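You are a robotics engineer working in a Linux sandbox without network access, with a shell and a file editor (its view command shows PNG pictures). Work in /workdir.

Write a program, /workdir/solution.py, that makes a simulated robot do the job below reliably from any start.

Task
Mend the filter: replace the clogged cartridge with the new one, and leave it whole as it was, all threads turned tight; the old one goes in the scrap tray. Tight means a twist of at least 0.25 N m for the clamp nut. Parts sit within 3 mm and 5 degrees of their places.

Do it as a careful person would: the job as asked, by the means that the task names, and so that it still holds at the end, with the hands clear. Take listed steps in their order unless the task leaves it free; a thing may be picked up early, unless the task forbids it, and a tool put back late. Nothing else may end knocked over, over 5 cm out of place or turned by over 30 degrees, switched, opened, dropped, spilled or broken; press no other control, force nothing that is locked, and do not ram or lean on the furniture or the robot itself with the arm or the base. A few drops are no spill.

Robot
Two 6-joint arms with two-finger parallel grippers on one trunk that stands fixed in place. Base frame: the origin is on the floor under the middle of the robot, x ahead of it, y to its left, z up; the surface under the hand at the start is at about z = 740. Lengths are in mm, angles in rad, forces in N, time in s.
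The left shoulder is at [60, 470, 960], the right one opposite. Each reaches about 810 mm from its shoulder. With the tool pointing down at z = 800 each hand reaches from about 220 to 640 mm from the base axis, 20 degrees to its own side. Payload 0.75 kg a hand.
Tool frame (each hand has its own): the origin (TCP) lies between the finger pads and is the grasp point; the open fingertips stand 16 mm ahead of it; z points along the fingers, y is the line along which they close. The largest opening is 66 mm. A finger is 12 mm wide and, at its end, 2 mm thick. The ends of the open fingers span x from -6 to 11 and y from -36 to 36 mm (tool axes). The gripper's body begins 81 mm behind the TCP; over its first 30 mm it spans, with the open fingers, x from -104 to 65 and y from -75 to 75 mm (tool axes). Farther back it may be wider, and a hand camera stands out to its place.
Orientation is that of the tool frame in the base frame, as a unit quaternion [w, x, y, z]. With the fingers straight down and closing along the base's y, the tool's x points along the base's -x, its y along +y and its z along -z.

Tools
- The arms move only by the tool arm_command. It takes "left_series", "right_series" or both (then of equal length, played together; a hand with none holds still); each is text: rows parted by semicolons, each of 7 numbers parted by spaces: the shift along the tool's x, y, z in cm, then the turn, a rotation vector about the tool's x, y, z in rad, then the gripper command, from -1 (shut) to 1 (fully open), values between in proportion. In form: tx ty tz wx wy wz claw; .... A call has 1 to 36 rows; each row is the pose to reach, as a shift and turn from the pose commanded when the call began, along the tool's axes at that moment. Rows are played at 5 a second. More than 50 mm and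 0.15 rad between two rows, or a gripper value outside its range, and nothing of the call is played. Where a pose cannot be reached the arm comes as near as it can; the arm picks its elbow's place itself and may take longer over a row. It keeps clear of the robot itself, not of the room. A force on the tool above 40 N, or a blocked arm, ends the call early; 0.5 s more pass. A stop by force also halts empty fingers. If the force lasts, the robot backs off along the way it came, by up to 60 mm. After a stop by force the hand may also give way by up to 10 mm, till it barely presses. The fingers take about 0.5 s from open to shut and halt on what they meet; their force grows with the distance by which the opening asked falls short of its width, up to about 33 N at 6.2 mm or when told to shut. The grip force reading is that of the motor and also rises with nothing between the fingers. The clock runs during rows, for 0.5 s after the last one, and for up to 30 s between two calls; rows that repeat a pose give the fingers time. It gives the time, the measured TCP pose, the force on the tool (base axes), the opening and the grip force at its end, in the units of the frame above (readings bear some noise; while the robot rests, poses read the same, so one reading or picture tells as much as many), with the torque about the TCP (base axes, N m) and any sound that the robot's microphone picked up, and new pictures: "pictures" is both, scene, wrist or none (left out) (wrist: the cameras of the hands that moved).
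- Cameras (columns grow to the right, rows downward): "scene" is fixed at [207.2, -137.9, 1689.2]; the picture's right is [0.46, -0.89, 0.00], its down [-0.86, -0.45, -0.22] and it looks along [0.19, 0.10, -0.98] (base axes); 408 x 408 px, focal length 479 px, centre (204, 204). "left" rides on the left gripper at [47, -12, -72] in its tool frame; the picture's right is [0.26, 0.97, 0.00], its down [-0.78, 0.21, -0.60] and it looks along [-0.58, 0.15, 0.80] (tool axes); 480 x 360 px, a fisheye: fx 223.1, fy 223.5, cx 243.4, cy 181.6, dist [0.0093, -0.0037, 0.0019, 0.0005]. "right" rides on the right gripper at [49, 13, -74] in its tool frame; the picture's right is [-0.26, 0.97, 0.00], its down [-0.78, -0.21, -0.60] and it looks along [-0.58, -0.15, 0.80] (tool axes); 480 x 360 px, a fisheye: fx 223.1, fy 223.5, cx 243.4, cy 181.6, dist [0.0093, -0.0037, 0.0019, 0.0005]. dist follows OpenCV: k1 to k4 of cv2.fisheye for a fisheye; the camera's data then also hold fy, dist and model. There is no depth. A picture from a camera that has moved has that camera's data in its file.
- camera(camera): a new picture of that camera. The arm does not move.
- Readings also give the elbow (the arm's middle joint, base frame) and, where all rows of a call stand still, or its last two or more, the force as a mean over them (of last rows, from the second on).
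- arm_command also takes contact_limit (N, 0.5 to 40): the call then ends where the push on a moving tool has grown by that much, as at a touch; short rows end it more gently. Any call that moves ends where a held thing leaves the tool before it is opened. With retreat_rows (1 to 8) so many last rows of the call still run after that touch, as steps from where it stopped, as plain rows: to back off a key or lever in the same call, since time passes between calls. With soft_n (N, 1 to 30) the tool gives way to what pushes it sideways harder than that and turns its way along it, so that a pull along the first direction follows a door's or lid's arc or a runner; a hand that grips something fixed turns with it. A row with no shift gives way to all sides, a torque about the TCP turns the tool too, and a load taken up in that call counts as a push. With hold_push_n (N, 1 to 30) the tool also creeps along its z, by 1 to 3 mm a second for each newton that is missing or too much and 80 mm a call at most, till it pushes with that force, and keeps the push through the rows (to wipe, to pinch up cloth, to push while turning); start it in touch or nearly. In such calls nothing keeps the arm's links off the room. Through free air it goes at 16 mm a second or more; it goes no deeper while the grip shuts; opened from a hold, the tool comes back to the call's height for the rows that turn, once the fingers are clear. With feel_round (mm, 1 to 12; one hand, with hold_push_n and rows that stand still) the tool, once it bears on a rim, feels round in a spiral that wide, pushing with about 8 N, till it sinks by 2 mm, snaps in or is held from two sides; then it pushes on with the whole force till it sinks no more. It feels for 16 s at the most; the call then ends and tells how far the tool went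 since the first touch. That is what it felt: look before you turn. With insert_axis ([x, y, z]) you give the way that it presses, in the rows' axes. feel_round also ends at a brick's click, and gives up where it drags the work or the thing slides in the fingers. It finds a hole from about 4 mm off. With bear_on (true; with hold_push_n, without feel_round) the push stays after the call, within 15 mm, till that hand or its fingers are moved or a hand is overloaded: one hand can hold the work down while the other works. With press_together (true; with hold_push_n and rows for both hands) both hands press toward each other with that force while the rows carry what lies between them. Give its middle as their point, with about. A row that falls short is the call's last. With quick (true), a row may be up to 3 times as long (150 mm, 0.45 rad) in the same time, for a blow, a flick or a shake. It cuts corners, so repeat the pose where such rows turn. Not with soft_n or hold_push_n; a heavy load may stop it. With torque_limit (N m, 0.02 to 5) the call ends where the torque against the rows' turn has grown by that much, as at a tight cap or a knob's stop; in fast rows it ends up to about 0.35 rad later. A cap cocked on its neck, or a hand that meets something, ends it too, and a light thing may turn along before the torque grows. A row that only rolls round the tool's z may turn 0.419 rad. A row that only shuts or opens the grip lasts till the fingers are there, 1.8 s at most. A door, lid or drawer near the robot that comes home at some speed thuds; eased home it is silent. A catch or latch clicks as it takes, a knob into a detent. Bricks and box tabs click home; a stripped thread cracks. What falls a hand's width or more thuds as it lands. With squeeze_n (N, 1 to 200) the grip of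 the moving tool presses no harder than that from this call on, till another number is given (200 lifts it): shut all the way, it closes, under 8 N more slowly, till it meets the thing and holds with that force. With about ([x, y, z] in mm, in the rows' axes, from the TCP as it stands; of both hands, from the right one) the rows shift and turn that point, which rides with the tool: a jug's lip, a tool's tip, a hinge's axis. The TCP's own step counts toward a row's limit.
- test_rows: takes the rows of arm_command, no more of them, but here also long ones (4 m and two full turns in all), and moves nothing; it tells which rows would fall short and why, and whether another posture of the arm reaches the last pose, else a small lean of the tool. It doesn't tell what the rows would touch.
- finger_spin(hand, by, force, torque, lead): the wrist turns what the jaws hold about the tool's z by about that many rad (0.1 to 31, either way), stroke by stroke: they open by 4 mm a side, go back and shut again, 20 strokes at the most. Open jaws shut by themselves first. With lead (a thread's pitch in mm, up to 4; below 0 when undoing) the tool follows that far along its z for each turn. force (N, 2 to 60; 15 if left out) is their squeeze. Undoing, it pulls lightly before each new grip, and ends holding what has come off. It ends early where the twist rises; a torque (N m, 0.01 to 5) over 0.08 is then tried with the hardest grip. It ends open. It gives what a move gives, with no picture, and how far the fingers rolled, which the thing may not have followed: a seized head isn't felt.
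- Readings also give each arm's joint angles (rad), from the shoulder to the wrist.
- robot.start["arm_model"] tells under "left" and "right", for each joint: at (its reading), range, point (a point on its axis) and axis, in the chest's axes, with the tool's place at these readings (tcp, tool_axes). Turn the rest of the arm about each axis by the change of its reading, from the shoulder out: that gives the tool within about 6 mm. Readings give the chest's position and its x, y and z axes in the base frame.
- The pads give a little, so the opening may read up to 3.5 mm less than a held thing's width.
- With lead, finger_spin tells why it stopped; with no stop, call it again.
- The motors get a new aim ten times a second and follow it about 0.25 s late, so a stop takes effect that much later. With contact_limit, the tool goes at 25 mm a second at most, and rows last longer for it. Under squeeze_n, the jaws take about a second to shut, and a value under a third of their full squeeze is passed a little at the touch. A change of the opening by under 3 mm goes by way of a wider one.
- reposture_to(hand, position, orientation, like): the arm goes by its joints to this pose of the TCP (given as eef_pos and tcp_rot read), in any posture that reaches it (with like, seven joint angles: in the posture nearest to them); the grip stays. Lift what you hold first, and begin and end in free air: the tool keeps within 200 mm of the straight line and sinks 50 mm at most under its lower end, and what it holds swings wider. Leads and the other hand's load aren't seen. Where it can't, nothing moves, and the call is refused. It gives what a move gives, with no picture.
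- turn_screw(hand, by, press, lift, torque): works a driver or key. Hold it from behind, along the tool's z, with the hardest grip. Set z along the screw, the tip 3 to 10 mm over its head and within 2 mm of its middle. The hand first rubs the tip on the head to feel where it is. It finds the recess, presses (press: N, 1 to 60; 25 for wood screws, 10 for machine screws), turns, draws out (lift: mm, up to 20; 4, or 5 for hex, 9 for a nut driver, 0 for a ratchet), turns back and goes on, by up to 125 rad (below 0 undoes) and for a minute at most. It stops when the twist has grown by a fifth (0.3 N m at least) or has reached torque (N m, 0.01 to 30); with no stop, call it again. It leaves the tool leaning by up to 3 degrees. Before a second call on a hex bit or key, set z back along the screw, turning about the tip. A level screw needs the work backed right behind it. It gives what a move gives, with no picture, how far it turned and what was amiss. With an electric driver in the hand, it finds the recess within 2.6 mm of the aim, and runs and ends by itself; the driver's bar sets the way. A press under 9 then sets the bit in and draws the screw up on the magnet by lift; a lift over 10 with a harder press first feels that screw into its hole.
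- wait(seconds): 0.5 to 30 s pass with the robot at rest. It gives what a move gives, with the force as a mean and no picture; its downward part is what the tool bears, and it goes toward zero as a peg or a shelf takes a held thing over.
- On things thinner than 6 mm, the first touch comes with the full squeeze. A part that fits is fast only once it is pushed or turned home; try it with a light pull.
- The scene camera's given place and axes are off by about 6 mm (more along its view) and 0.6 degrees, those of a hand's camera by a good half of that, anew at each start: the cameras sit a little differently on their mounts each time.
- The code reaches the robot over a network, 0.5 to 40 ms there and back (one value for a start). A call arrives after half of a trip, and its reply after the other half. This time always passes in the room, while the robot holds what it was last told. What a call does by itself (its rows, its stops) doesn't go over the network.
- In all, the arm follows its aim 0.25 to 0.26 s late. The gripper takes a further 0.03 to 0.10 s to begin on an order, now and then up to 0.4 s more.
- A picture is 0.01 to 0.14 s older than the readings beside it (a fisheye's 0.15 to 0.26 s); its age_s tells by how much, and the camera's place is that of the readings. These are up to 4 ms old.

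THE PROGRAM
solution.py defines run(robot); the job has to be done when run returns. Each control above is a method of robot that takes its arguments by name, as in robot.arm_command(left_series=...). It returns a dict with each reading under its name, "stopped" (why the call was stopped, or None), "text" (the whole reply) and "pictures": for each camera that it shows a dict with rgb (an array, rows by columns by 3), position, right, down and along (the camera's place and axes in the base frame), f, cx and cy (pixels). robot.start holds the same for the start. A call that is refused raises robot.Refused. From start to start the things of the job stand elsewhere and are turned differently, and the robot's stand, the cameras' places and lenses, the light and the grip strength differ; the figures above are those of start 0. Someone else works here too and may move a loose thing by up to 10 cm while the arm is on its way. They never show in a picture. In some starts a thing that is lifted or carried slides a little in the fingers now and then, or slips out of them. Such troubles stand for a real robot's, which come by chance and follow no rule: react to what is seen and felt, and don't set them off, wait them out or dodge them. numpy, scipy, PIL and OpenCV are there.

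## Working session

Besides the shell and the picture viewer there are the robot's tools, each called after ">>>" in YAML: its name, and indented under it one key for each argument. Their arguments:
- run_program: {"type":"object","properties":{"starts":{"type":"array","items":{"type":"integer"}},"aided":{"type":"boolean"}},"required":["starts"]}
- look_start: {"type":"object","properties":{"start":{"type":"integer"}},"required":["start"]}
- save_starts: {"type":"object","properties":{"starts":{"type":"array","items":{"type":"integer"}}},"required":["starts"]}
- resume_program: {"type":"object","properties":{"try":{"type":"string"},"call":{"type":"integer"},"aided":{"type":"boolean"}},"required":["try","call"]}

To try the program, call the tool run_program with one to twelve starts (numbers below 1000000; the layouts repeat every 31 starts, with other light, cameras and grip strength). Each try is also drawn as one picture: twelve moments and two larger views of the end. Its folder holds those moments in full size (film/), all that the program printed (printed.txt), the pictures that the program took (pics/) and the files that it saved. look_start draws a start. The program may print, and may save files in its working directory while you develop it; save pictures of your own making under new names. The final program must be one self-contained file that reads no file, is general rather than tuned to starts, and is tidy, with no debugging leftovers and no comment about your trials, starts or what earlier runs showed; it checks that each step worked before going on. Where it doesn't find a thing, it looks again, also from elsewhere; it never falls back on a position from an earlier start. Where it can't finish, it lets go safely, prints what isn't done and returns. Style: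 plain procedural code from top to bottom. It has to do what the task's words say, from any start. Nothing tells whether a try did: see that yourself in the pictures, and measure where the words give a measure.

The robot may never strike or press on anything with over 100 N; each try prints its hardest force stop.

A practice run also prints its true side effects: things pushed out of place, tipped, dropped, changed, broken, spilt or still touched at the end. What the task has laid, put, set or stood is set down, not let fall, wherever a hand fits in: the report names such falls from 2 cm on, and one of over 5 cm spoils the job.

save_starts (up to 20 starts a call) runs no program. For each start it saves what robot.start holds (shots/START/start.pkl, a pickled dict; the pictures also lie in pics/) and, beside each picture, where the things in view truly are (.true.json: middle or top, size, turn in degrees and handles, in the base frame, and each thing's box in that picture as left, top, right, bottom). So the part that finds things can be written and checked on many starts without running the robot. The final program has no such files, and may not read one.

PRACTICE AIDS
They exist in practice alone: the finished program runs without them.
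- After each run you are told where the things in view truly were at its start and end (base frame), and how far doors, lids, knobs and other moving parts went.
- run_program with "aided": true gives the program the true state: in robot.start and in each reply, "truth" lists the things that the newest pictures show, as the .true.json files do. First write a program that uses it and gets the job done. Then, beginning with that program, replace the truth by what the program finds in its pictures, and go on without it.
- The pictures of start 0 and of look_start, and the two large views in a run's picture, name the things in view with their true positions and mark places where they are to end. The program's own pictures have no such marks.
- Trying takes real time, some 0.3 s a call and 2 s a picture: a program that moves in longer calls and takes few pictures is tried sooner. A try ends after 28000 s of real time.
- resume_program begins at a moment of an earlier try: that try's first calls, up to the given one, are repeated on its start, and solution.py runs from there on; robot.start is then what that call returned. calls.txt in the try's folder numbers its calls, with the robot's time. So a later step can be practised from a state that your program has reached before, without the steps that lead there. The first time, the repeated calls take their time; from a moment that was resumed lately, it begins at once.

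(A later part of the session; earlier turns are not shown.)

```bash
cd /workdir && sed -n 1,420p dev/job.py
```

```text
# ---------------------------------------------------------------- getting to know the table

CELL = 8.0
GRID = np.stack([*np.meshgrid(np.arange(140, 820, CELL), np.arange(-560, 620, CELL), indexing="ij")], -1)
LOOKOUTS = [(250, 0.85), (400, 0.45), (430, 1.15), (440, 0.8), (250, 0.3)]


def go_to_lookout(rig, distance, bearing):
    """Holds the hand high, at this distance from its shoulder and turned inward by bearing."""
    at = shoulder(rig)
    place = at + distance * flat(-np.sign(at[1]) * bearing)
    travel(rig, pointing(rig, np.array([*place[:2], rig.table + 305])))


def scene_picture(rig):
    pic = balanced(rig.robot.camera(camera="scene")["pictures"]["scene"])
    return dict(pic, pose=displaced(pic["pose"], rig.scene_error))


def overviews(rig, from_here=False):
    """Pictures of the table from one place after another."""
    if from_here:
        yield hand_picture(rig)
    for number, lookout in enumerate(LOOKOUTS):
        go_to_lookout(rig, *lookout)
        yield hand_picture(rig)
        if number in (0, len(LOOKOUTS) - 1):
            go_to_lookout(rig, *lookout)
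            yield scene_picture(rig)


def on_table(rig, place=(0, 0), heading=0.0):
    return frame([*place[:2], rig.table], heading * UP)


def on_rod(rig, height):
    return displaced(rig.filter, height * UP)


def is_on_rod(rig, part):
    return part.name in rig.places and apart(rig.places[part.name], rig.filter) < 10


def is_upright(pose):
    return pose[2, 2] > 0.95


def find_box(rig, pic, thing):
    """Finds the filter or the tray, however it is turned."""
    pose, _ = search(pic, thing, [on_table(rig, heading=a) for a in np.arange(0, 3.1, np.pi / 6)])
    return best_of(match(pic, thing, displaced(pose, turn=a * UP), 15) for a in np.linspace(-0.3, 0.3, 9))


def find_filter(rig):
    """Finds the filter roughly, and leaves the job to the nearer arm while the other keeps away."""
    for rig.hand in ("right", "left"):
        go_to_lookout(rig, *((200, 0.5) if rig.hand == "right" else LOOKOUTS[0]))
    for pic in overviews(rig):
        rig.filter, score = find_box(rig, pic, WHOLE)
        if score > 0.62:
            break
    else:
        raise Unfinished("the filter is nowhere to be seen")
    if rig.filter[1, 3] < -40:
        go_to_lookout(rig, 200, 0.5)
        rig.hand = "right"
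        hand_picture(rig)


def sight_filter(rig, pic):
    """Learns the tool's true pose from a picture of the whole filter."""
    seen, share = measure(pic, WHOLE, rig.filter, [15, 15, 15, 0.1, 0.1, 0.1])
    if share < 0.6:
        return False
    correction = rig.filter @ inverse(seen)
    away = np.linalg.norm(pic["pose"][:3, 3] - carry(rig.filter, WHOLE.height * UP))
    learn_error(rig, correction @ tool_pose(rig), max(1, away / 130) ** 2 / share ** 2)
    pic["pose"] = correction @ pic["pose"]
    return True


def fix_filter(rig):
    """Measures the filter from close by. Its pose anchors all later measurements."""
    for back, height in ((50, 215), (70, 240), (30, 200), (60, 200), (20, 230)):
        place = carry(rig.filter, height * UP)
        travel(rig, reachable(rig, pointing(rig, place - back * flat(outward(rig, place)))))
        pic = hand_picture(rig)
        foot, _ = match(pic, BASE, rig.filter, 70)
        nut, _ = match(pic, NUT, on_rod(rig, NUT.seat), 70)
        head = carry(nut, NUT.height * UP)
        guess = displaced(foot, turn=swing(UP, head - carry(foot, BASE.height / 2 * UP)))
        guess = displaced(guess, head - carry(guess, WHOLE.height * UP))
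        seen, share = measure(pic, WHOLE, guess, [15, 15, 15, 0.1, 0.1, 0.2], (20, 12, 6, 3))
        rig.filter = foot
        if share > 0.65 and seen[2, 2] > 0.97:
            tool = tool_pose(rig)
            rig.filter = displaced(tool, turn=swing(seen[:3, 2], UP)) @ inverse(tool) @ seen
            rig.table = rig.filter[2, 3]
            learn_error(rig, rig.filter @ inverse(seen) @ tool, 1.5)
            return
    raise Unfinished("the filter could not be measured")


def table_colours(rig, pic):
    """Which cells of the table a picture shows, and how they suit each paint."""
    pixels = project(pic, carry(inverse(pic["pose"]), np.dstack([GRID, 0 * GRID[..., 0] + rig.table])))
    return in_view(pic, pixels), likeness(sample(pic["colour"], pixels))


def note_table(rig, pic):
    """Marks where a picture shows bare mat, and where something white."""
    seen, suits = table_colours(rig, pic)
    rig.bare |= seen & (suits[MAT] > 0.7)
    rig.white |= seen & (suits[CAP] > 0.5)


def survey(rig):
    """Finds filter, tray and new cartridge, calibrates the arm and maps the free mat."""
    find_filter(rig)
    fix_filter(rig)
    out = flat(outward(rig, rig.filter[:3, 3]))
    for back, aside, height, lean in ((40, -60, 190, 0), (25, 0, 180, 0.4), (30, 70, 190, 0.1),
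                                      (70, 0, 170, 0), (0, 0, 215, 0.1)):
        place = carry(rig.filter, height * UP) - back * out + aside * np.cross(UP, out)
        move(rig, reachable(rig, pointing(rig, place, lean)))
        pic = hand_picture(rig)
        sight_filter(rig, pic)
        note_table(rig, pic)
    if len(rig.sightings) < 3:
        raise Unfinished("the arm could not be calibrated on the filter")
    best = {TRAY.name: 0.0, NEW.name: 0.0}
    for number, pic in enumerate(overviews(rig)):
        if "fingers" in pic:
            sight_filter(rig, pic)
        else:
            seen, score = match(pic, WHOLE, rig.filter, 60)
            if score < 0.6:
                continue
            rig.scene_error = rig.scene_error + difference(rig.filter, seen)[:3]
            pic["pose"] = displaced(given_pose(pic), rig.scene_error)
        note_table(rig, pic)
        for thing, (pose, score) in ((TRAY, find_box(rig, pic, TRAY)),
                                     (NEW, find_part(rig, pic, NEW, [on_table(rig)]))):
            if score > best[thing.name]:
                best[thing.name], rig.places[thing.name] = score, pose
        if number >= 2 and min(best.values()) > 0.7:
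            return
    if best[TRAY.name] < 0.55:
        raise Unfinished("the scrap tray is nowhere to be seen")
    if best[NEW.name] < 0.7:
        rig.places[NEW.name] = look_for(rig, NEW)


def find_part(rig, pic, part, poses, refuted=()):
    """The likeliest place near the mat for a loose part in one of the poses, and its score."""
    near_mat = cv2.blur(np.float32(rig.bare | fixtures(rig)), (13, 13)) > 0.4

    def plausible(pose):
        place = middle(part, pose)[:2]
        return (near_mat.flat[np.abs(GRID - place).sum(-1).argmin()]
                and all(np.linalg.norm(place - other[:2]) > 35 for other in (rig.filter[:3, 3], *refuted)))
    return search(pic, part, poses, plausible)


def within(pose, shape, places, margin=0.0):
    """Which places lie over a level box."""
    return (np.abs((places[..., :2] - pose[:2, 3]) @ pose[:2, :2]) < shape[3][:2] + margin).all(-1)


def over_tray(rig, places, margin=0.0):
    return TRAY.name in rig.places and within(rig.places[TRAY.name], TRAY.shapes[0], places, margin)


def fixtures(rig):
    """The cells of the table that filter and tray take up."""
    return within(rig.filter, BASE.shapes[0], GRID, 20) | over_tray(rig, GRID, 20)


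def ground(rig, place):
    """The point under a place on which a loose part would rest."""
    plate = BASE.shapes[0]
    height = plate[3][2] * within(rig.filter, plate, place) + TRAY_FLOOR * over_tray(rig, place)
    return np.array([*place[:2], rig.table + height])


def seat_gap(rig, part):
    """How far over its seat a part is seen to sit on the rod (inf if it is not on the rod)."""
    pic = hand_picture(rig)
    pose, share = best_of(measure(pic, part, on_rod(rig, part.seat + gap), [1, 1, 5, 0.02, 0.02, 0.001], (5, 3, 2))
                          for gap in (0, 4, 8, 12, 16))
    top = frame(carry(pose, part.height * UP))
    return pose[2, 3] - rig.table - part.seat if share > 0.5 and apart(top, rig.filter) < 6 else np.inf


def view(rig, place):
    """Brings the hand camera to bear on a place."""
    pose = reachable(rig, pointing(rig, place), 610) @ frame(-70 * UP)
    travel(rig, reachable(rig, pose @ frame(max(0, rig.table + 175 - pose[2, 3]) / pose[2, 2] * UP)))


def look_for(rig, part):
    """Searches the rod and then the table for a part, and checks each find from close by."""
    view(rig, carry(rig.filter, (part.seat + part.height) * UP))
    gap, refuted = seat_gap(rig, part), []
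    if gap < np.inf:
        return on_rod(rig, part.seat + gap)
    for pic in overviews(rig, from_here=True):
        for _ in range(2):
            pose, score = find_part(rig, pic, part, postures(part, rig.table * UP), refuted)
            if score < 0.58:
                break
            place = middle(part, pose)
            view(rig, place)
            pose, sureness = recognise(hand_picture(rig), part, ground(rig, place), 50)
            if sureness > 0.3:
                return pose
            refuted.append(place)
    raise Unfinished(f"the {part.name} is nowhere to be seen")


def look_for_tray(rig):
    for pic in overviews(rig):
        pose, score = find_box(rig, pic, TRAY)
        if score > 0.62:
            return pose
    raise Unfinished("the scrap tray is nowhere to be seen")


def look_at(rig, part, pose):
    """Finds out anew where and how a part rests, for someone may have moved it."""
    pic = hand_picture(rig)
    for span in (20, 110):
        seen, sureness = recognise(pic, part, ground(rig, middle(part, pose)), span)
        if sureness > 0.3:
            return seen
    raise Lost(f"the {part.name} is not where it was")


def look_again(rig, part, pose):
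    """Measures a part that should be just about at pose."""
    pic = hand_picture(rig)
    pose, share = best_of(measure(pic, part, start, RESTING) for start in (pose, match(pic, part, pose, 10)[0]))
    if share < 0.45:
        raise Lost(f"the {part.name} is not where it was")
    return pose


# ---------------------------------------------------------------- choosing poses

PINCH = np.array([0.0, 0.0, 9.0])
FINGER = np.array([[[-8, 33, -2], [11, 44, 16]], [[-18, 34, -25], [17, 54, -2]], [[-28, 37, -81], [28, 68, -25]]])
HAND = np.sort([*FINGER, *FINGER * [1, -1, 1], [[-45, -75, -130], [40, 75, -81]], [[-104, -45, -170], [0, 45, -81]],
                [[30, -35, -111], [68, 35, -62]], [[-45, -45, -240], [45, 45, -111]]], 1)


def filled(shapes, pose):
    """Points all through the shapes."""
    points = []
    for kind, _, low, high in shapes:
        axes = [np.linspace(a, b, int((b - a) / 14) + 2) for a, b in zip(low, high)]
        block = np.stack(np.meshgrid(*axes), -1).reshape(-1, 3)
        if kind == "can":
            block[:, :2] *= high[0] / np.maximum(np.hypot(block[:, :1], block[:, 1:2]), high[0])
        points.append(block)
    return carry(pose, np.concatenate(points))


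def obstacles(rig, part):
    """Points of all that the hand must keep off while it handles this part.

    Large white patches are standing cards that slope up from their foot; other patches are low."""
    disc = cv2.getStructuringElement(cv2.MORPH_ELLIPSE, (8, 8))
    taken = cv2.morphologyEx(np.uint8(~rig.bare), cv2.MORPH_OPEN, disc).astype(bool) & ~fixtures(rig)
    card = taken & (cv2.blur(np.float32(rig.white & taken), (9, 9)) > 0.3)
    depth = CELL * cv2.distanceTransform(np.uint8(card), cv2.DIST_L2, 5)
    tops = np.dstack([GRID, rig.table + np.where(card, np.minimum(2.9 * depth, 265), 30)])[taken]
    if is_on_rod(rig, part):
        return tops
    points = [tops, filled([*BASE.shapes, *ROD], rig.filter)]
    points += [filled(thing.shapes, rig.places[thing.name]) for thing in (TRAY, NUT, DOME, OLD, NEW)
               if thing is not part and thing.name in rig.places]
    return np.concatenate(points)


def strain(rig, pose):
    """A cost that grows as the arm nears its full stretch, or hand and forearm a straight line."""
    arm = carry(pose, WRIST) - shoulder(rig)
    length = np.linalg.norm(arm)
    slope = np.arccos(min(1, length / FULL_STRETCH)) - np.arcsin(arm[2] / length)
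    bend = -pose[:3, 2] @ (np.sin(slope) * unit(arm * [1, 1, 0]) + np.cos(slope) * UP)
    return max(0, length - 565) ** 2 / 80 + 100 * (length > 600) + 60 * ramp(bend, 0.25, 0.05)


def hardship(rig, pose, points):
    """A cost that also grows as the hand comes near the points or the table."""
    local = carry(inverse(pose), points[np.linalg.norm(points - carry(pose, WRIST / 2), axis=1) < 190])
    gap = min(np.maximum(low - local, local - high).max(1).min(initial=50) for low, high in HAND)
    lowest = pose[2, 3] + (HAND[6:] * pose[2, :3]).min(1).sum(1).min()
    gap = min(gap, lowest - rig.table)
    return strain(rig, pose) + max(0, 28 - gap) ** 2 / 20 + 100 * (gap < 0)


def gripping(rig, part, pose, lean=0.0, twist=0.0):
    """The tool's pose when it pinches an upright part just under its top."""
    return pointing(rig, carry(pose, (part.height - 14) * UP), lean, twist) @ frame(-PINCH)


def placing(rig, pose, twist=0.0):
    """The tool's pose that gives the held part the foot and axis of pose."""
    tool = pointing(rig, pose[:3, 3], twist=twist)
    tool = displaced(tool, turn=swing((tool @ rig.hold)[:3, 2], pose[:3, 2]))
    return displaced(tool, pose[:3, 3] - (tool @ rig.hold)[:3, 3])


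def tilt_left(grip, pose):
    """The least tilt, in whole quarter turns, at which a part so gripped can be put down."""
    x, _, z = pose[:3, 2] @ grip[:3, :3]
    return QUARTER * round((np.arctan2(-x, -z) - 0.07) / QUARTER)


def upright_grips(rig, part, pose, goals):
    """Grips on a standing part, each with a cost for its awkwardness here and at the goals."""
    for lean in np.arange(0, 0.7, 0.04):
        later = sum(strain(rig, gripping(rig, part, goal, lean)) for goal in goals) + 60 * (part is NUT and lean > 0)
        for twist in np.linspace(-2.4, 2.4, 13):
            yield gripping(rig, part, pose, lean, twist), later + 25 * lean ** 2 + 4 * abs(twist)


def toppled_grips(rig, part, pose):
    """Grips across a toppled part, each with a cost that is least if the part can be stood up with it."""
    out = flat(outward(rig, pose[:3, 3]))
    for spin in np.arange(24) * np.pi / 12:
        for lean in np.arange(100) * np.pi / 50:
            grip = pose @ frame(part.waist * UP, spin * UP) @ frame(turn=(0, lean, 0)) @ frame(-PINCH)
            facing = -unit(grip[:2, 0]) @ out[:2]
            if grip[2, 2] < -0.58 and facing > -0.3:
                yield grip, 40 * (abs(tilt_left(grip, pose)) + abs(grip[2, 1]) + grip[2, 2]) - 5 * facing


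def plan_grip(rig, part, pose, goals):
    points = obstacles(rig, part)
    grips = upright_grips(rig, part, pose, goals) if is_upright(pose) else toppled_grips(rig, part, pose)
    cost, _, grip = min(((hardship(rig, grip, points), extra, grip) for grip, extra in grips),
                        key=lambda option: option[0] + option[1])
    if cost > 180:
        raise Unfinished(f"the hand cannot get at the {part.name}")
    return grip


def free_spot(rig, part, slanted):
    """A place on bare mat for the part, and the twist of the hand there.

    slanted: the hand needs room to lean far over, to either side."""
    room = CELL * cv2.distanceTransform(np.uint8(rig.bare), cv2.DIST_L2, 5)
    for thing in (NUT, DOME, OLD, NEW):
        if thing is not part and thing.name in rig.places:
            room = np.minimum(room, np.linalg.norm(GRID - rig.places[thing.name][:2, 3], axis=-1) - 45)
    twists, leans = ((-1.6, -1.1, 1.1, 1.6), (-0.7, 0.85)) if slanted else ((0,), (0,))
    points, options = obstacles(rig, part), []
    for place, gap in zip(GRID[::2, ::2].reshape(-1, 2), room[::2, ::2].flat):
        spot = on_table(rig, place)
        if gap > 40 and 290 < stretch(rig, gripping(rig, part, spot)) < 590:
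            for twist in twists:
                cost = sum(hardship(rig, gripping(rig, NUT if slanted else part, spot, lean, twist), points)
                           for lean in leans)
                options.append((cost + max(0, 95 - gap) ** 2 / 100 + apart(spot, rig.filter) / 20, spot[:3, 3], twist))
    if not options:
        raise Unfinished(f"there is no room to put the {part.name} down")
    return min(options, key=lambda option: option[0])[1:]


def tray_spot(rig):
    """A place on the tray's floor, as near its middle as the arm reaches with ease."""
    tray = rig.places[TRAY.name]
    toward = np.clip(2 * unit(carry(inverse(tray), shoulder(rig))), -1, 1) * [38, 23, 0]
    for share in np.linspace(0, 1, 5):
        spot = frame(carry(tray, share * toward + TRAY_FLOOR * UP))
        if stretch(rig, gripping(rig, OLD, spot, 0.3)) < 580:
            break
    return spot


# ---------------------------------------------------------------- handling the parts

def held_foot(rig):
    """Height of the held part's foot over the table."""
    return (tool_pose(rig) @ rig.hold)[2, 3] - rig.table


def lower_over(rig, grip):
    """Lowers the open fingers round a part. A touch counts only if it recurs, as friction mimics one."""
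    settle(rig, displaced(grip, 33 * UP), within=2, height=5)
    for _ in range(3):
        touched = move(rig, displaced(grip, 3 * UP), pace=5, contact_limit=9)
        if not touched or tool_pose(rig)[2, 3] < grip[2, 3] + 11:
            return
    raise Lost("the fingers met something on their way down")


def close_on(rig, part, pose):
    """Grips a part, and notes how it sits in the fingers. Should it slip out, they stop short of the rod."""
    tool = tool_pose(rig)
    if abs(set_fingers(rig, 2 * part.radius - 11) + 1 - 2 * part.radius) > 3.5:
        raise Lost(f"the fingers missed the {part.name}")
    seen = inverse(tool) @ pose
    axis = unit(seen[:3, 2] * [1, 0, 1])
    foot = carry(seen, part.waist * UP) * [1, 0, 1] - part.waist * axis
    rig.held, rig.hold = part, frame(foot, np.stack([np.cross([0, 1, 0], axis), [0, 1, 0], axis], 1))
    rig.places.pop(part.name, None)


def check_hold(rig):
    """Measures anew how the part sits in the fingers, as it may have slid. Returns the view past it."""
    pic, tool = hand_picture(rig), tool_pose(rig)
    starts = [displaced(tool @ frame(PINCH, (0, sway, 0)) @ frame(-PINCH) @ rig.hold, -slide * UP)
              for sway in (0, -0.1, 0.1) for slide in (0, 4, -4, 8, 12)]
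    fits = [measure(pic, rig.held, start, [3, 1, 3, 0.01, 0.04, 0.001], (6, 3, 2), start[:3, :3]) for start in starts]
    bar = max(0.5, 0.95 * best_of(fits)[1])
```

```bash
cd /workdir && sed -n 421,800p dev/job.py
```

```text
    rig.hold = next((inverse(tool) @ pose for pose, share in fits if share > bar), rig.hold)
    body = filled(rig.held.shapes, inverse(pic["pose"]) @ tool @ rig.hold)
    return dict(pic, fingers=pic["fingers"] | hull_mask(pic, [body]))


def pick_off_table(rig, part, goals):
    """Grips a loose part. If it had toppled, returns the tilt at which it can be put down."""
    for _ in range(5):
        planned = rig.places[part.name]
        grip = plan_grip(rig, part, planned, goals)
        travel(rig, displaced(grip @ frame(-25 * UP), 45 * UP))
        pose = rig.places[part.name] = look_at(rig, part, planned)
        if apart(pose, planned) < 15 and pose[:3, 2] @ planned[:3, 2] > 0.97:
            break
    else:
        raise Lost(f"the {part.name} does not stay in its place")

    def grip_for(seen):
        return frame(seen[:3, 3], swing(planned[:3, 2], seen[:3, 2])) @ frame(-planned[:3, 3]) @ grip
    lower_over(rig, grip_for(pose))
    pose = look_again(rig, part, pose)
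    settle(rig, grip_for(pose), within=1.5)
    close_on(rig, part, pose)
    slanted = not is_upright(planned) or (part is NUT and grip[2, 2] > -0.9995)
    return tilt_left(grip, planned) if slanted else None


def pick_off_rod(rig, part, goals):
    pose = rig.places[part.name]
    grip = plan_grip(rig, part, pose, [on_rod(rig, ROD_TOP + 8), *goals])
    travel(rig, displaced(grip, 55 * UP))
    lower_over(rig, grip)
    settle(rig, grip)
    close_on(rig, part, pose)


def draw_off_rod(rig):
    """Lifts the held part along the rod, in short stages so that it does not bind."""
    start, foot = tool_pose(rig), held_foot(rig)
    for _ in range(9):
        if held_foot(rig) > ROD_TOP + 8:
            return
        move(rig, reachable(rig, displaced(start, (held_foot(rig) + 26 - foot) * UP), 600), pace=10)
    if held_foot(rig) < ROD_TOP + 2:
        raise Unfinished(f"the {rig.held.name} does not come off the rod")


def lower_to(rig, pose, twist=0.0):
    """Lowers the held part till it bears. Returns how far over pose it has come to rest."""
    for limit in (4, 7):
        move(rig, reachable(rig, placing(rig, displaced(pose, -16 * UP), twist), 600), pace=4, contact_limit=limit)
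        gap = held_foot(rig) + rig.table - pose[2, 3]
        if gap < 3:
            break
    return gap


def let_go(rig, width=WIDE):
    part, rig.held = rig.held, None
    rig.places[part.name] = tool_pose(rig) @ rig.hold
    set_fingers(rig, width)
    move(rig, reachable(rig, displaced(tool_pose(rig) @ frame(-15 * UP), 35 * UP), 598), pace=12)


def set_down(rig, pose, twist=0.0, width=WIDE):
    """Puts the held part down in a pose close under it. Returns whether it came to bear there."""
    part = rig.held
    for height in (45, 16):
        settle(rig, reachable(rig, placing(rig, displaced(pose, height * UP), twist), 598), 4, 7, tries=3)
    if lower_to(rig, pose, twist) > 9:
        return False
    let_go(rig, width)
    rig.places[part.name] = displaced(pose, difference(rig.places[part.name], pose)[:3] * [1, 1, 0])
    return True


def put_aside(rig, tilt=None):
    """Parks the held part, upright or at the given tilt, on a spot that a last look shows to be bare."""
    part = rig.held
    for _ in range(6):
        spot, twist = free_spot(rig, part, tilt is not None)
        heading = outward(rig, spot) + twist
        pose = resting(part, spot, tilt or 0, heading)
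        lookout = placing(rig, displaced(pose, 90 * UP)) if tilt is None else pointing(rig, spot + 175 * UP, 0, twist)
        travel(rig, displaced(lookout, 35 * flat(heading)))
        seen, suits = table_colours(rig, check_hold(rig))
        near = np.linalg.norm(GRID - spot[:2], axis=-1) < 42
        if np.sum(near & seen & (suits[MAT] < 0.3)) < 3:
            move(rig, placing(rig, displaced(pose, 75 * UP), twist))
            if set_down(rig, pose, twist):
                return
        rig.bare &= ~near
    raise Unfinished(f"there is no room to put the {part.name} down")


def park(rig):
    part = rig.held
    put_aside(rig)
    rig.places[part.name] = look_at(rig, part, rig.places[part.name])


def put_in_tray(rig):
    """Stands the held cartridge in the tray, which is measured anew from close above."""
    for _ in range(6):
        planned = rig.places[TRAY.name]
        travel(rig, placing(rig, displaced(tray_spot(rig), 60 * UP)))
        pic = check_hold(rig)
        pose, score = best_of(match(pic, TRAY, displaced(planned, turn=a * UP), 110)
                              for a in np.linspace(-0.6, 0.6, 9))
        pose, share = measure(pic, TRAY, pose, RESTING, (20, 12, 6, 3))
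        if score < 0.45 or share < 0.5:
            rig.places[TRAY.name] = look_for_tray(rig)
            continue
        rig.places[TRAY.name] = pose
        if apart(pose, planned) < 25 and set_down(rig, tray_spot(rig), width=52):
            if not over_tray(rig, middle(OLD, look_again(rig, OLD, rig.places[OLD.name]))):
                raise Lost("the clogged cartridge is not in the tray")
            return
    raise Unfinished("the clogged cartridge cannot be stood in the tray")


def ease_down(rig, hole, depth):
    """Lowers the held part's foot to depth in small steps that keep its hole on the rod's line."""
    for _ in range(int(held_foot(rig) - depth + 9) // 3):
        nudge(rig, as_read(rig, placing(rig, on_rod(rig, held_foot(rig)))), hole, -3)
        if held_foot(rig) < depth:
            return True
    return False


def press_down(rig, turn=0.0, **options):
    push(rig, np.zeros(3), turn * UP, rest=2, insert_axis=list(-tool_pose(rig)[2, :3]), **options)


def put_on_rod(rig):
    """Lowers the held part over the rod. It feels for the rod's tip, and is twisted onto its seat."""
    part = rig.held
    hole_height = part.height - 3 if part is DOME else 0
    meets = ROD_TOP - hole_height
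    entered = meets - (3 if part is NUT else 6)
    travel(rig, placing(rig, on_rod(rig, ROD_TOP + 26)))
    for _ in range(6):
        check_hold(rig)
        hole = carry(rig.hold, hole_height * UP)
        for height in (ROD_TOP + 7, 95, meets + 11) if part is DOME else (meets + 11,):
            settle(rig, placing(rig, on_rod(rig, height)), 2, 4, hole)
        if not ease_down(rig, hole, entered):
            press_down(rig, hold_push_n=8, feel_round=4)
        if part is not NUT and held_foot(rig) < entered and lower_to(rig, on_rod(rig, part.seat)) > 2:
            for turn in (0.4, -0.4):
                press_down(rig, turn, hold_push_n=6, about=list(hole))
        check_hold(rig)
        if held_foot(rig) < (entered + 1 if part is NUT else part.seat + 6):
            return
        draw_off_rod(rig)
    raise Unfinished(f"the {part.name} does not go onto the rod")


def fit(rig):
    part = rig.held
    put_on_rod(rig)
    let_go(rig)
    if seat_gap(rig, part) > 3:
        raise Lost(f"the {part.name} is not on its seat")


def fetch(rig, part, goals):
    """Picks a part up, wherever it is. One that has toppled is first stood up on a free spot."""
    if part.name not in rig.places:
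        rig.places[part.name] = look_for(rig, part)
    if is_on_rod(rig, part):
        if part is NUT:
            undo_nut(rig)
        else:
            pick_off_rod(rig, part, goals)
        draw_off_rod(rig)
        return
    for _ in range(6):
        tilt = pick_off_table(rig, part, goals)
        if tilt is None:
            return
        put_aside(rig, tilt)
    raise Unfinished(f"the {part.name} cannot be stood up")


def transfer(rig, part, deliver, goals=()):
    """Fetches a part, with a grip that suits the goals, and delivers it; starts over if it gets lost."""
    for _ in range(8):
        try:
            fetch(rig, part, goals)
            deliver(rig)
            return
        except Lost as trouble:
            print(f"Trying again: {trouble}.")
            rig.held = None
            rig.places.pop(part.name, None)
            set_fingers(rig, WIDE)
            rise(rig, 180)
    raise Unfinished(f"the {part.name} keeps getting lost")


# ---------------------------------------------------------------- the thread

STROKE = 2.5
LEAD = PITCH * STROKE / np.pi
TIGHT = 0.25


def grip_nut(rig, twist, backed_off):
    """Swings the open hand round to twist and shuts it on the nut."""
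    pose = on_rod(rig, NUT.seat + backed_off)
    roll(rig, wrist_twist(rig) - twist)
    settle(rig, gripping(rig, NUT, pose, twist=twist), height=3.5)
    close_on(rig, NUT, pose)


def loosen_grip(rig):
    rig.held = None
    set_fingers(rig, 52)


def resistance(rig):
    """The torque, in N m, against turning the tool clockwise."""
    return -reading(rig, "torque") @ read_pose(rig)[:3, 2]


def undo_nut(rig):
    """Turns the nut off stroke by stroke, till a light pull lifts it."""
    backed_off = rig.places[NUT.name][2, 3] - rig.table - NUT.seat
    grip = gripping(rig, NUT, rig.places[NUT.name])
    travel(rig, displaced(grip, 45 * UP))
    lower_over(rig, grip)
    if backed_off < 0.3:
        sight_filter(rig, hand_picture(rig))
    for stroke in range(16):
        grip_nut(rig, -STROKE, backed_off)
        if backed_off < 0.5:
            roll(rig, -0.3, pace=0.1)
        if stroke or backed_off < THREAD - 1:
            roll(rig, wrist_twist(rig) - STROKE, -LEAD, torque_limit=0.3)
            backed_off = min(backed_off + LEAD, THREAD)
        if backed_off > THREAD - 1:
            foot = held_foot(rig)
            push(rig, 24 * UP, pace=5)
            if held_foot(rig) > foot + 4:
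                return
            push(rig, -24 * UP, pace=8)
        loosen_grip(rig)
    raise Unfinished("the clamp nut does not come off")


def wrench(rig, friction):
    """Turns on in small steps till the nut resists firmly. Returns the twist that it took."""
    twists = [0.0, 0.0]
    for _ in range(40):
        roll(rig, 0.025)
        twists.append(resistance(rig) - friction)
        if np.mean(twists[-3:]) > TIGHT + 0.17:
            break
    return np.convolve(twists, np.ones(3) / 3).max()


def screw_on(rig):
    """Sets the held nut on the rod and turns it down till it is tight on the dome."""
    put_on_rod(rig)
    loosen_grip(rig)
    backed_off, frictions = seat_gap(rig, NUT), []
    if backed_off > THREAD + 2.5:
        raise Lost("the clamp nut is not on its thread")
    for _ in range(18):
        grip_nut(rig, STROKE, backed_off)
        stopped = roll(rig, wrist_twist(rig) + STROKE, LEAD, 0.35 if backed_off > 2 else 0.18, torque_limit=TIGHT)
        backed_off = max(backed_off - LEAD, 0)
        frictions.append(resistance(rig))
        loosen_grip(rig)
        if stopped:
            grip_nut(rig, 0.5, backed_off)
            if wrench(rig, min(np.median(frictions), 0.3)) > TIGHT + 0.06:
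                break
            loosen_grip(rig)
    else:
        raise Unfinished("the clamp nut does not get tight")
    let_go(rig)
    if seat_gap(rig, NUT) > 2:
        raise Lost("the clamp nut has jammed short of its seat")


# ---------------------------------------------------------------- the job

def take_nut_off(rig):
    for part in (OLD, DOME, NUT):
        rig.places[part.name] = on_rod(rig, part.seat)
    transfer(rig, NUT, park)


def take_dome_off(rig):
    transfer(rig, DOME, park)


def scrap_old_cartridge(rig):
    try:
        transfer(rig, OLD, put_in_tray, [tray_spot(rig)])
    except Unfinished:
        if not (OLD.name in rig.places and over_tray(rig, middle(OLD, rig.places[OLD.name]), -15)):
            raise


def fit_new_cartridge(rig):
    transfer(rig, NEW, fit, [on_rod(rig, ROD_TOP + 12)])


def fit_dome(rig):
    transfer(rig, DOME, fit, [on_rod(rig, ROD_TOP + 12)])


def fit_nut(rig):
    transfer(rig, NUT, screw_on)


STEPS = [(survey, "find the things"), (take_nut_off, "take the clamp nut off"),
         (take_dome_off, "take the dome off"), (scrap_old_cartridge, "put the clogged cartridge in the tray"),
         (fit_new_cartridge, "fit the new cartridge"), (fit_dome, "put the dome back"),
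         (fit_nut, "screw the clamp nut tight")]


def withdraw(rig):
    """Puts down what the hand still holds, and takes the hand clear of the work."""
    try:
        if rig.held and (held_foot(rig) > ROD_TOP or apart(tool_pose(rig) @ rig.hold, rig.filter) > 10):
            put_aside(rig)
    except (Unfinished, Lost) as trouble:
        print(f"Letting go on the spot: {trouble}.")
    if rig.held:
        depth, rig.held = held_foot(rig), None
        push(rig, -min(depth + 10, 170) * UP, pace=5, contact_limit=6)
    set_fingers(rig, WIDE)
    go_to_lookout(rig, *LOOKOUTS[0])


def run(robot):
    rig = SimpleNamespace(
        robot=robot, reply=robot.start, hand="left", claw=1.0, held=None, hold=None,
        chest=frame(robot.start["chest position"], np.transpose(robot.start["chest axes"])),
        mounts={}, sightings=[], weights=None, scene_error=np.zeros(3), table=TABLE, filter=None, places={},
        bare=np.zeros(GRID.shape[:2], bool), white=np.zeros(GRID.shape[:2], bool))
    for number, (step, _) in enumerate(STEPS):
        try:
            step(rig)
        except (Unfinished, Lost, robot.Refused) as trouble:
            print(f"Stopped: {trouble}. Not done: {'; '.join(words for _, words in STEPS[number:])}.")
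            break
    else:
        print("Done: the filter is whole and tight, and the clogged cartridge is in the tray.")
    withdraw(rig)
```

```bash
cd /workdir && cat dev/wrap.py mk.sh o.sh; cat tmp/x1.py; ls runs | tail -30
```

```text
import pickle as _pk, traceback as _tb, sys as _sys, os as _os, json as _js
np.set_printoptions(precision=1, suppress=True, linewidth=170)
_S=SimpleNamespace(spy=None,rig=None,ck={},depth=0)
class _Spy:
    def __init__(s,r): s._r=r; s.start=r.start; s.Refused=r.Refused; s.log=[('start','',{},r.start)]; s.off=0; s.states={}
    def __getattr__(s,n):
        f=getattr(s._r,n)
        def g(**kw):
            r=f(**kw)
            st=[x.name for x in _tb.extract_stack()[:-1] if 'solution' in x.filename and x.name not in('run','_w','_st','play')]
            s.log.append((n,'/'.join(st),kw,r))
            if n=='camera' and _S.rig is not None: s.states[len(s.log)-1]=_pk.dumps({k:v for k,v in vars(_S.rig).items() if k not in('robot','reply')})
            ex=[l for l in r['text'].split('\n') if not l.startswith(('left_','right_','chest','clock','taken','stop')) and 'allow a turn' not in l]
            if ex or r['stopped']:
                if _S.rig is not None and n!='camera': _S.rig.reply=r
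                print('   #%d'%(len(s.log)-1),'/'.join(st[-3:]),(r['stopped'] or '').split(';')[0].replace('stopped in ','').replace(' (left hand)','').replace('the force on the tool changed by as much as was asked','touch')[:80],ex or '',_where())
            return r
        return g
_NAMES={'dome':'filter dome','filter':'clamp nut'}
def _truth(name):
    for n,t,kw,r in _S.spy.log[::-1]:
        for t in r.get('truth') or []:
            if t['name']==_NAMES.get(name,name): return t
def _W():
    "program frame -> true frame"
    rig=_S.rig
    if _S.c is None or rig.filter is None or not rig.sightings: return frame()
    F=rig.filter if rig.filter[0,0]>0 else rig.filter@frame(turn=np.pi*UP)
    return frame(_S.c)@inverse(F)
def _err(thing,pose):
    t=_truth(thing.name);P=_W()@pose;m=carry(P,thing.height/2*UP)
    return '%s at %s tilt %.0f hd %.0f'%(thing.name,m,np.degrees(np.arccos(np.clip(P[2,2],-1,1))),np.degrees(np.arctan2(P[1,2],P[0,2])))+(' err %s tilt %s'%(m-t['centre'],t['tilt']) if t and thing.name!='filter' else '')
def _where():
    rig=_S.rig
    if rig is None: return ''
    T=_W()@tool_pose(rig)
    return 't%.0f tcp %s ax %s op %.1f F %s'%(rig.reply['clock'],T[:3,3],np.degrees(T[:2,2]),reading(rig,'opening'),reading(rig,'ft_force'))+(' foot %s'%((tool_pose(rig)@rig.hold)[:3,3]-rig.filter[:3,3]) if rig.held else '')
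def _trace(name,after,always=False):
    f=globals().get(name)
    if f is None: return
    def _w(*a,**k):
        n0=len(_S.spy.log)
        try: r=f(*a,**k)
        except (Lost,Unfinished) as e:
            print('#%d'%(len(_S.spy.log)-1),name,'RAISED',e,_where()); raise
        m=after(r,len(_S.spy.log)-n0,*a,**k)
        if m: print('#%d'%(len(_S.spy.log)-1),name,m)
        return r
    globals()[name]=_w
def _lt(rig,g):
    x=-g[:3,0];return 'lean %.2f twist %.2f stretch %.0f'%(np.arccos(min(1,-g[2,2])),(np.arctan2(x[1],x[0])-outward(rig,g[:3,3])+np.pi)%(2*np.pi)-np.pi,stretch(rig,g))
_trace('measure',lambda r,n,pic,th,pose,*a,**k:th.name in('filter','scrap tray') and '%.2f moved %s'%(r[1],difference(r[0]@frame(th.height*UP),pose@frame(th.height*UP))*[1,1,1,57,57,57]))
_trace('recognise',lambda r,n,pic,th,*a:'%.2f %s'%(r[1],_err(th,r[0])))
_trace('look_again',lambda r,n,rig,th,*a:_err(th,r))
_trace('seat_gap',lambda r,n,rig,th:'%.1f %s'%(r,(_truth(th.name) or {}).get('centre')))
_trace('measure_mount',lambda r,n,*a:'%.2f %s'%(r[1],r[0][:3,3]))
_trace('search',lambda r,n,pic,th,*a,**k:'%.2f %s'%(r[1],_err(th,r[0])))
_trace('settle',lambda r,n,rig,pose,*a,**k:'n=%d miss %s'%(n,difference(pose,tool_pose(rig))*[1,1,1,57,57,57]))
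_trace('plan_grip',lambda r,n,rig,part,*a,**k:_lt(rig,r)+' cost %.0f'%hardship(rig,r,obstacles(rig,part)))
_trace('free_spot',lambda r,n,*a:'%s twist %.1f'%(carry(_W(),r[0]),r[1]))
_trace('wrench',lambda r,n,*a:'n=%d %.2f'%(n,r))
_trace('check_hold',lambda r,n,rig,*a:'%s %s %s'%(rig.hold[:3,3],np.degrees(rig.hold[:2,2]),_err(rig.held,tool_pose(rig)@rig.hold)))
for _n in ('close_on','let_go','draw_off_rod','lower_to','put_on_rod','ease_down','press_down'): _trace(_n,lambda r,n,*a,**k:_where())
def _step(k,f):
    def _st(rig):
        _S.rig=rig
        if _RES:
            if k<_RES[1]: return
            if k==_RES[1]:
                ck=_pk.load(open('/workdir/runs/%s/ck.pkl'%_RES[0],'rb'))[k];vars(rig).update(_pk.loads(ck[1]));_S.spy.off=ck[0];_S.c=ck[2]
        _S.ck[k]=(_S.spy.off+len(_S.spy.log)-1,_pk.dumps({a:v for a,v in vars(rig).items() if a not in('robot','reply')}),_S.c)
        print('== step',k,f.__name__,'call',_S.ck[k][0],'t',rig.reply.get('clock'))
        if k>_LAST: raise SystemExit
        if 'left_eef_pos' not in rig.reply: rig.reply=rig.robot.wait(seconds=0.5)
        f(rig)
    return _st
STEPS=[(_step(k,f),w) for k,(f,w) in enumerate(STEPS)]
_main=run
def run(robot):
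    spy=_S.spy=_Spy(robot);out=_sys.stdout;t=_truth('clamp nut');_S.c=t and [*t['centre'][:2],740]
    try:
        with open('out.txt','w',buffering=1) as f:
            _sys.stdout=f
            try: _main(spy)
            except SystemExit: pass
            except Exception: print('CRASH',_tb.format_exc())
    finally:
        _sys.stdout=out
        for n,t,kw,r in spy.log:
            for p in (r.get('pictures') or {}).values():
                if 'rgb' in p: p['png']=cv2.imencode('.png',p.pop('rgb'))[1]
        _pk.dump(spy.log,open('log.pkl','wb'));_pk.dump(_S.ck,open('ck.pkl','wb'));_pk.dump(spy.states,open('states.pkl','wb'))
        print(''.join(l[:110].rstrip()+'\n' for l in open('out.txt') if l.startswith(('Done','Stopped','Trying','CRASH')))[-400:])
def _mid(run,state,f):
    "run only f(rig), from the rig's state at camera call `state` of that run"
    global STEPS
    def _st(rig):
        _S.rig=rig;vars(rig).update(_pk.loads(_pk.load(open('/workdir/runs/%s/states.pkl'%run,'rb'))[state]))
        _S.c=list(_pk.load(open('/workdir/runs/%s/ck.pkl'%run,'rb')).values())[-1][2]
        rig.reply=rig.robot.wait(seconds=0.5);print('== step 0 test');f(rig);raise SystemExit
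    STEPS=[(_st,'test')]
def _tr(name):
    rig=_S.rig;r=rig.robot.camera(camera=rig.hand)
    t=[t for t in r['truth'] if t['name']==_NAMES.get(name,name)]
    return t and (t[0]['centre'],t[0]['tilt'])
#!/bin/bash
# mk.sh [last_step [run step]]
cd /workdir; cat dev/vis.py dev/ctl.py dev/job.py dev/wrap.py > solution.py
echo "_LAST=${1:-99}" >> solution.py
if [ -n "$2" ]; then echo "_RES=('$2',$3)" >> solution.py; grep "== step $3" runs/$2/out.txt; else echo "_RES=None" >> solution.py; fi
[ -n "$EXTRA" ] && cat $EXTRA >> solution.py
python3 -c "import solution"
#!/bin/bash
# o.sh run from_step to_step [grep -v pattern]
awk -v a=$2 -v b=$3 '/^== step/{s=$3} s>=a && s<=b' /workdir/runs/$1/out.txt | sed 's/  */ /g; s/\[ /[/g; s/ \]/]/g' | grep -Ev "^#[0-9]* (${4:-match})" | cut -c1-${W:-200}
def _x(rig):
    rig.held=None;rig.claw=1
    lower_over(rig,gripping(rig,NUT,on_rod(rig,NUT.seat)));grip_nut(rig,0,0)
    def yaw(): return [int(t['yaw']) for t in rig.robot.camera(camera='left')['truth'] if t['name']=='clamp nut'][0]
    def go(n,a):
        out=[]
        for k in range(n):
            t=[]
            for j in range(3): roll(rig,a/3);t.append(reading(rig,'torque')[2])
            out.append('%.2f@%d/%.1f'%(np.mean(t),yaw(),reading(rig,'opening')))
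        print(' '.join(out))
    go(14,-0.04);go(26,0.05);go(8,-0.04)
    rig.held=None;set_fingers(rig,66);go(3,0.05);go(3,-0.05)
_mid('017_start38',300,_x)
014_start0
014_start2
014_start5
015_start1
015_start10
015_start11
015_start3
015_start31
015_start33
015_start36
015_start4
015_start6
015_start7
015_start8
015_start9
016_start9
017_start32
017_start34
017_start35
017_start37
017_start38
017_start39
017_start40
017_start41
017_start42
017_start62
017_start64
017_start67
018_start38
019_start38
```

```bash
cd /workdir && ./mk.sh && cp -r dev dev_020 && echo ok
```

```text
ok
```

>>> run_program:
  starts: [41,37,64,34,6,8]
  aided: true

```text
start 41: the program ran to its end; ended at 436 s after 323 calls; force stops 0; side effects: none; picture: runs/020_start41/film.png
truly, at the start (base frame, mm): new cartridge middle [463.0, 299.0, 770.0], turned 140.0 degrees; filter dome middle [465.0, 60.0, 818.0], turned -90.0 degrees; clamp nut middle [465.0, 60.0, 870.0], turned -90.0 degrees; clogged cartridge middle [465.0, 60.0, 818.0], turned -90.0 degrees; scrap top [465.0, -120.0, 744.0], turned -90.0 degrees; scrap tray middle [465.0, -120.0, 757.0], turned -90.0 degrees; green hose plug middle [300.0, 409.0, 748.0], turned 90.0 degrees; blue hose plug middle [340.0, 409.0, 748.0], turned 90.0 degrees; white hose plug middle [380.0, 409.0, 748.0], turned 90.0 degrees; red hose plug middle [420.0, 409.0, 748.0], turned 90.0 degrees; yellow hose plug middle [460.0, 409.0, 748.0], turned 90.0 degrees; orange work t-shirt middle [409.0, -459.0, 782.0], its own corners (two of the hem, then the upper outer ends) [[454.0, -363.0, 742.0], [307.0, -430.0, 742.0], [314.0, -481.0, 753.0], [458.0, -425.0, 741.0]], the middle of its top edge [314.0, -498.0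, 742.0], 13% lying open
truly, at the end (base frame, mm): new cartridge middle [465.0, 60.0, 818.0], turned 118.0 degrees; filter dome middle [465.0, 60.0, 818.0], turned -90.0 degrees; clamp nut middle [465.0, 60.0, 870.0], turned -62.0 degrees; clogged cartridge middle [427.0, -101.0, 774.0], turned -102.0 degrees; scrap top [465.0, -120.0, 744.0], turned -90.0 degrees; orange work t-shirt middle [409.0, -459.0, 782.0], its own corners (two of the hem, then the upper outer ends) [[454.0, -363.0, 742.0], [307.0, -430.0, 742.0], [314.0, -481.0, 753.0], [458.0, -425.0, 741.0]], the middle of its top edge [314.0, -498.0, 742.0], 13% lying open; blue hose plug middle [340.0, 409.0, 748.0], turned 90.0 degrees; white hose plug middle [380.0, 409.0, 748.0], turned 90.0 degrees; red hose plug middle [420.0, 409.0, 748.0], turned 90.0 degrees; yellow hose plug middle [460.0, 409.0, 748.0], turned 90.0 degrees
Done: the filter is whole and tight, and the clogged cartridge is in the tray.

start 37: the program ran to its end; ended at 406 s after 303 calls; force stops 0; side effects: none; picture: runs/020_start37/film.png
truly, at the start (base frame, mm): new cartridge middle [490.0, 107.0, 770.0], turned 83.0 degrees; filter dome middle [415.0, 60.0, 818.0], turned -90.0 degrees; clamp nut middle [415.0, 60.0, 870.0], turned -90.0 degrees; clogged cartridge middle [415.0, 60.0, 818.0], turned -90.0 degrees; scrap top [415.0, -120.0, 744.0], turned -90.0 degrees; scrap tray middle [415.0, -120.0, 757.0], turned -90.0 degrees; white hose plug middle [330.0, 409.0, 748.0], turned 90.0 degrees; blue hose plug middle [290.0, 409.0, 748.0], turned 90.0 degrees; red hose plug middle [370.0, 409.0, 748.0], turned 90.0 degrees; green hose plug middle [250.0, 409.0, 748.0], turned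 90.0 degrees; yellow hose plug middle [410.0, 409.0, 748.0], turned 90.0 degrees
truly, at the end (base frame, mm): new cartridge middle [416.0, 59.0, 818.0], turned -172.0 degrees; filter dome middle [416.0, 60.0, 818.0], turned -89.0 degrees; clamp nut middle [415.0, 60.0, 870.0], turned -133.0 degrees; clogged cartridge middle [384.0, -99.0, 774.0], turned -108.0 degrees; scrap top [415.0, -120.0, 744.0], turned -90.0 degrees; orange work t-shirt middle [359.0, -459.0, 782.0], its own corners (two of the hem, then the upper outer ends) [[404.0, -364.0, 742.0], [257.0, -430.0, 742.0], [264.0, -481.0, 753.0], [408.0, -425.0, 741.0]], the middle of its top edge [264.0, -498.0, 742.0], 13% lying open; white hose plug middle [330.0, 409.0, 748.0], turned 90.0 degrees; red hose plug middle [370.0, 409.0, 748.0], turned 90.0 degrees; yellow hose plug middle [410.0, 409.0, 748.0], turned 90.0 degrees; scrap tray middle [415.0, -120.0, 757.0], turned -90.0 degrees
Done: the filter is whole and tight, and the clogged cartridge is in the tray.

start 64: the program ran to its end; ended at 420 s after 306 calls; force stops 0; side effects: none; picture: runs/020_start64/film.png
truly, at the start (base frame, mm): new cartridge middle [578.0, 136.0, 770.0], turned -170.0 degrees; filter dome middle [465.0, 110.0, 818.0], turned -90.0 degrees; clamp nut middle [465.0, 110.0, 870.0], turned -90.0 degrees; clogged cartridge middle [465.0, 110.0, 818.0], turned -90.0 degrees; scrap top [465.0, -70.0, 744.0], turned -90.0 degrees; scrap tray middle [465.0, -70.0, 757.0], turned -90.0 degrees; orange work t-shirt middle [409.0, -409.0, 782.0], its own corners (two of the hem, then the upper outer ends) [[454.0, -314.0, 742.0], [307.0, -380.0, 742.0], [314.0, -431.0, 753.0], [458.0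, -375.0, 741.0]], the middle of its top edge [314.0, -448.0, 742.0], 13% lying open
truly, at the end (base frame, mm): new cartridge middle [465.0, 109.0, 818.0], turned -175.0 degrees; filter dome middle [464.0, 110.0, 818.0], turned -96.0 degrees; clamp nut middle [465.0, 110.0, 870.0], turned -136.0 degrees; clogged cartridge middle [425.0, -45.0, 774.0], turned -100.0 degrees; scrap top [465.0, -70.0, 744.0], turned -90.0 degrees; orange work t-shirt middle [409.0, -409.0, 782.0], its own corners (two of the hem, then the upper outer ends) [[454.0, -314.0, 742.0], [307.0, -380.0, 742.0], [314.0, -431.0, 753.0], [458.0, -375.0, 741.0]], the middle of its top edge [314.0, -448.0, 742.0], 13% lying open; white hose plug middle [380.0, 459.0, 748.0], turned 90.0 degrees; red hose plug middle [420.0, 459.0, 748.0], turned 90.0 degrees; yellow hose plug middle [460.0, 459.0, 748.0], turned 90.0 degrees
Done: the filter is whole and tight, and the clogged cartridge is in the tray.

start 34: the program ran to its end; ended at 430 s after 334 calls; force stops 0; side effects: none; picture: runs/020_start34/film.png
truly, at the start (base frame, mm): new cartridge middle [461.0, 250.0, 770.0], turned -98.0 degrees; filter dome middle [415.0, 60.0, 818.0], turned -90.0 degrees; clamp nut middle [415.0, 60.0, 870.0], turned -90.0 degrees; clogged cartridge middle [415.0, 60.0, 818.0], turned -90.0 degrees; scrap top [415.0, -120.0, 744.0], turned -90.0 degrees; scrap tray middle [415.0, -120.0, 757.0], turned -90.0 degrees; orange work t-shirt middle [359.0, -459.0, 782.0], its own corners (two of the hem, then the upper outer ends) [[404.0, -363.0, 742.0], [257.0, -430.0, 742.0], [264.0, -481.0, 753.0], [408.0, -425.0, 741.0]], the middle of its top edge [264.0, -498.0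, 742.0], 13% lying open; blue hose plug middle [290.0, 409.0, 748.0], turned 90.0 degrees; white hose plug middle [330.0, 409.0, 748.0], turned 90.0 degrees; green hose plug middle [250.0, 409.0, 748.0], turned 90.0 degrees; red hose plug middle [370.0, 409.0, 748.0], turned 90.0 degrees
truly, at the end (base frame, mm): new cartridge middle [416.0, 60.0, 818.0], turned -121.0 degrees; filter dome middle [414.0, 61.0, 818.0], turned -88.0 degrees; clamp nut middle [415.0, 60.0, 870.0], turned -129.0 degrees; clogged cartridge middle [380.0, -96.0, 774.0], turned -102.0 degrees; scrap top [415.0, -120.0, 744.0], turned -90.0 degrees; orange work t-shirt middle [359.0, -459.0, 782.0], its own corners (two of the hem, then the upper outer ends) [[404.0, -363.0, 742.0], [257.0, -430.0, 742.0], [264.0, -481.0, 753.0], [408.0, -425.0, 741.0]], the middle of its top edge [264.0, -498.0, 742.0], 13% lying open; green hose plug middle [250.0, 409.0, 748.0], turned 90.0 degrees; blue hose plug middle [290.0, 409.0, 748.0], turned 90.0 degrees; white hose plug middle [330.0, 409.0, 748.0], turned 90.0 degrees; red hose plug middle [370.0, 409.0, 748.0], turned 90.0 degrees; yellow hose plug middle [410.0, 409.0, 748.0], turned 90.0 degrees; scrap tray middle [415.0, -120.0, 757.0], turned -90.0 degrees
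Done: the filter is whole and tight, and the clogged cartridge is in the tray.

start 6: the program ran to its end; ended at 445 s after 340 calls; force stops 0; side effects: none; picture: runs/020_start6/film.png
truly, at the start (base frame, mm): new cartridge middle [490.0, 107.0, 770.0], turned 83.0 degrees; filter dome middle [415.0, 60.0, 818.0], turned -90.0 degrees; clamp nut middle [415.0, 60.0, 870.0], turned -90.0 degrees; clogged cartridge middle [415.0, 60.0, 818.0], turned -90.0 degrees; scrap top [415.0, -120.0, 744.0], turned -90.0 degrees; scrap tray middle [415.0, -120.0, 757.0], turned -90.0 degrees; blue hose plug middle [290.0, 409.0, 748.0], turned 90.0 degrees; white hose plug middle [330.0, 409.0, 748.0], turned 90.0 degrees; green hose plug middle [250.0, 409.0, 748.0], turned 90.0 degrees; red hose plug middle [370.0, 409.0, 748.0], turned 90.0 degrees; yellow hose plug middle [410.0, 409.0, 748.0], turned 90.0 degrees
truly, at the end (base frame, mm): new cartridge middle [415.0, 59.0, 818.0], turned -160.0 degrees; filter dome middle [415.0, 60.0, 818.0], turned -88.0 degrees; clamp nut middle [415.0, 60.0, 870.0], turned -149.0 degrees; clogged cartridge middle [382.0, -97.0, 774.0], turned -102.0 degrees; scrap top [415.0, -120.0, 744.0], turned -90.0 degrees; orange work t-shirt middle [359.0, -459.0, 782.0], its own corners (two of the hem, then the upper outer ends) [[404.0, -364.0, 742.0], [257.0, -430.0, 742.0], [264.0, -481.0, 753.0], [408.0, -425.0, 741.0]], the middle of its top edge [264.0, -498.0, 742.0], 13% lying open; green hose plug middle [250.0, 409.0, 748.0], turned 90.0 degrees; blue hose plug middle [290.0, 409.0, 748.0], turned 90.0 degrees; white hose plug middle [330.0, 409.0, 748.0], turned 90.0 degrees; red hose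 plug middle [370.0, 409.0, 748.0], turned 90.0 degrees; yellow hose plug middle [410.0, 409.0, 748.0], turned 90.0 degrees; scrap tray middle [415.0, -120.0, 757.0], turned -90.0 degrees
Done: the filter is whole and tight, and the clogged cartridge is in the tray.

start 8: the program ran to its end; ended at 440 s after 357 calls; force stops 0; side effects: none; picture: runs/020_start8/film.png
truly, at the start (base frame, mm): new cartridge middle [523.0, 199.0, 770.0], turned 44.0 degrees; filter dome middle [465.0, 60.0, 818.0], turned -90.0 degrees; clamp nut middle [465.0, 60.0, 870.0], turned -90.0 degrees; clogged cartridge middle [465.0, 60.0, 818.0], turned -90.0 degrees; scrap top [465.0, -120.0, 744.0], turned -90.0 degrees; scrap tray middle [465.0, -120.0, 757.0], turned -90.0 degrees
truly, at the end (base frame, mm): new cartridge middle [465.0, 59.0, 818.0], turned 29.0 degrees; filter dome middle [464.0, 60.0, 818.0], turned -88.0 degrees; clamp nut middle [465.0, 60.0, 870.0], turned -133.0 degrees; clogged cartridge middle [429.0, -98.0, 774.0], turned -105.0 degrees; scrap top [465.0, -120.0, 744.0], turned -90.0 degrees; orange work t-shirt middle [409.0, -459.0, 782.0], its own corners (two of the hem, then the upper outer ends) [[454.0, -363.0, 742.0], [307.0, -430.0, 742.0], [314.0, -481.0, 753.0], [458.0, -425.0, 741.0]], the middle of its top edge [314.0, -498.0, 742.0], 13% lying open; green hose plug middle [300.0, 409.0, 748.0], turned 90.0 degrees; blue hose plug middle [340.0, 409.0, 748.0], turned 90.0 degrees; white hose plug middle [380.0, 409.0, 748.0], turned 90.0 degrees; red hose plug middle [420.0, 409.0, 748.0], turned 90.0 degrees; yellow hose plug middle [460.0, 409.0, 748.0], turned 90.0 degrees
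Trying again: the clogged cartridge slipped out of the fingers.
Done: the filter is whole and tight, and the clogged cartridge is in the tray.
```

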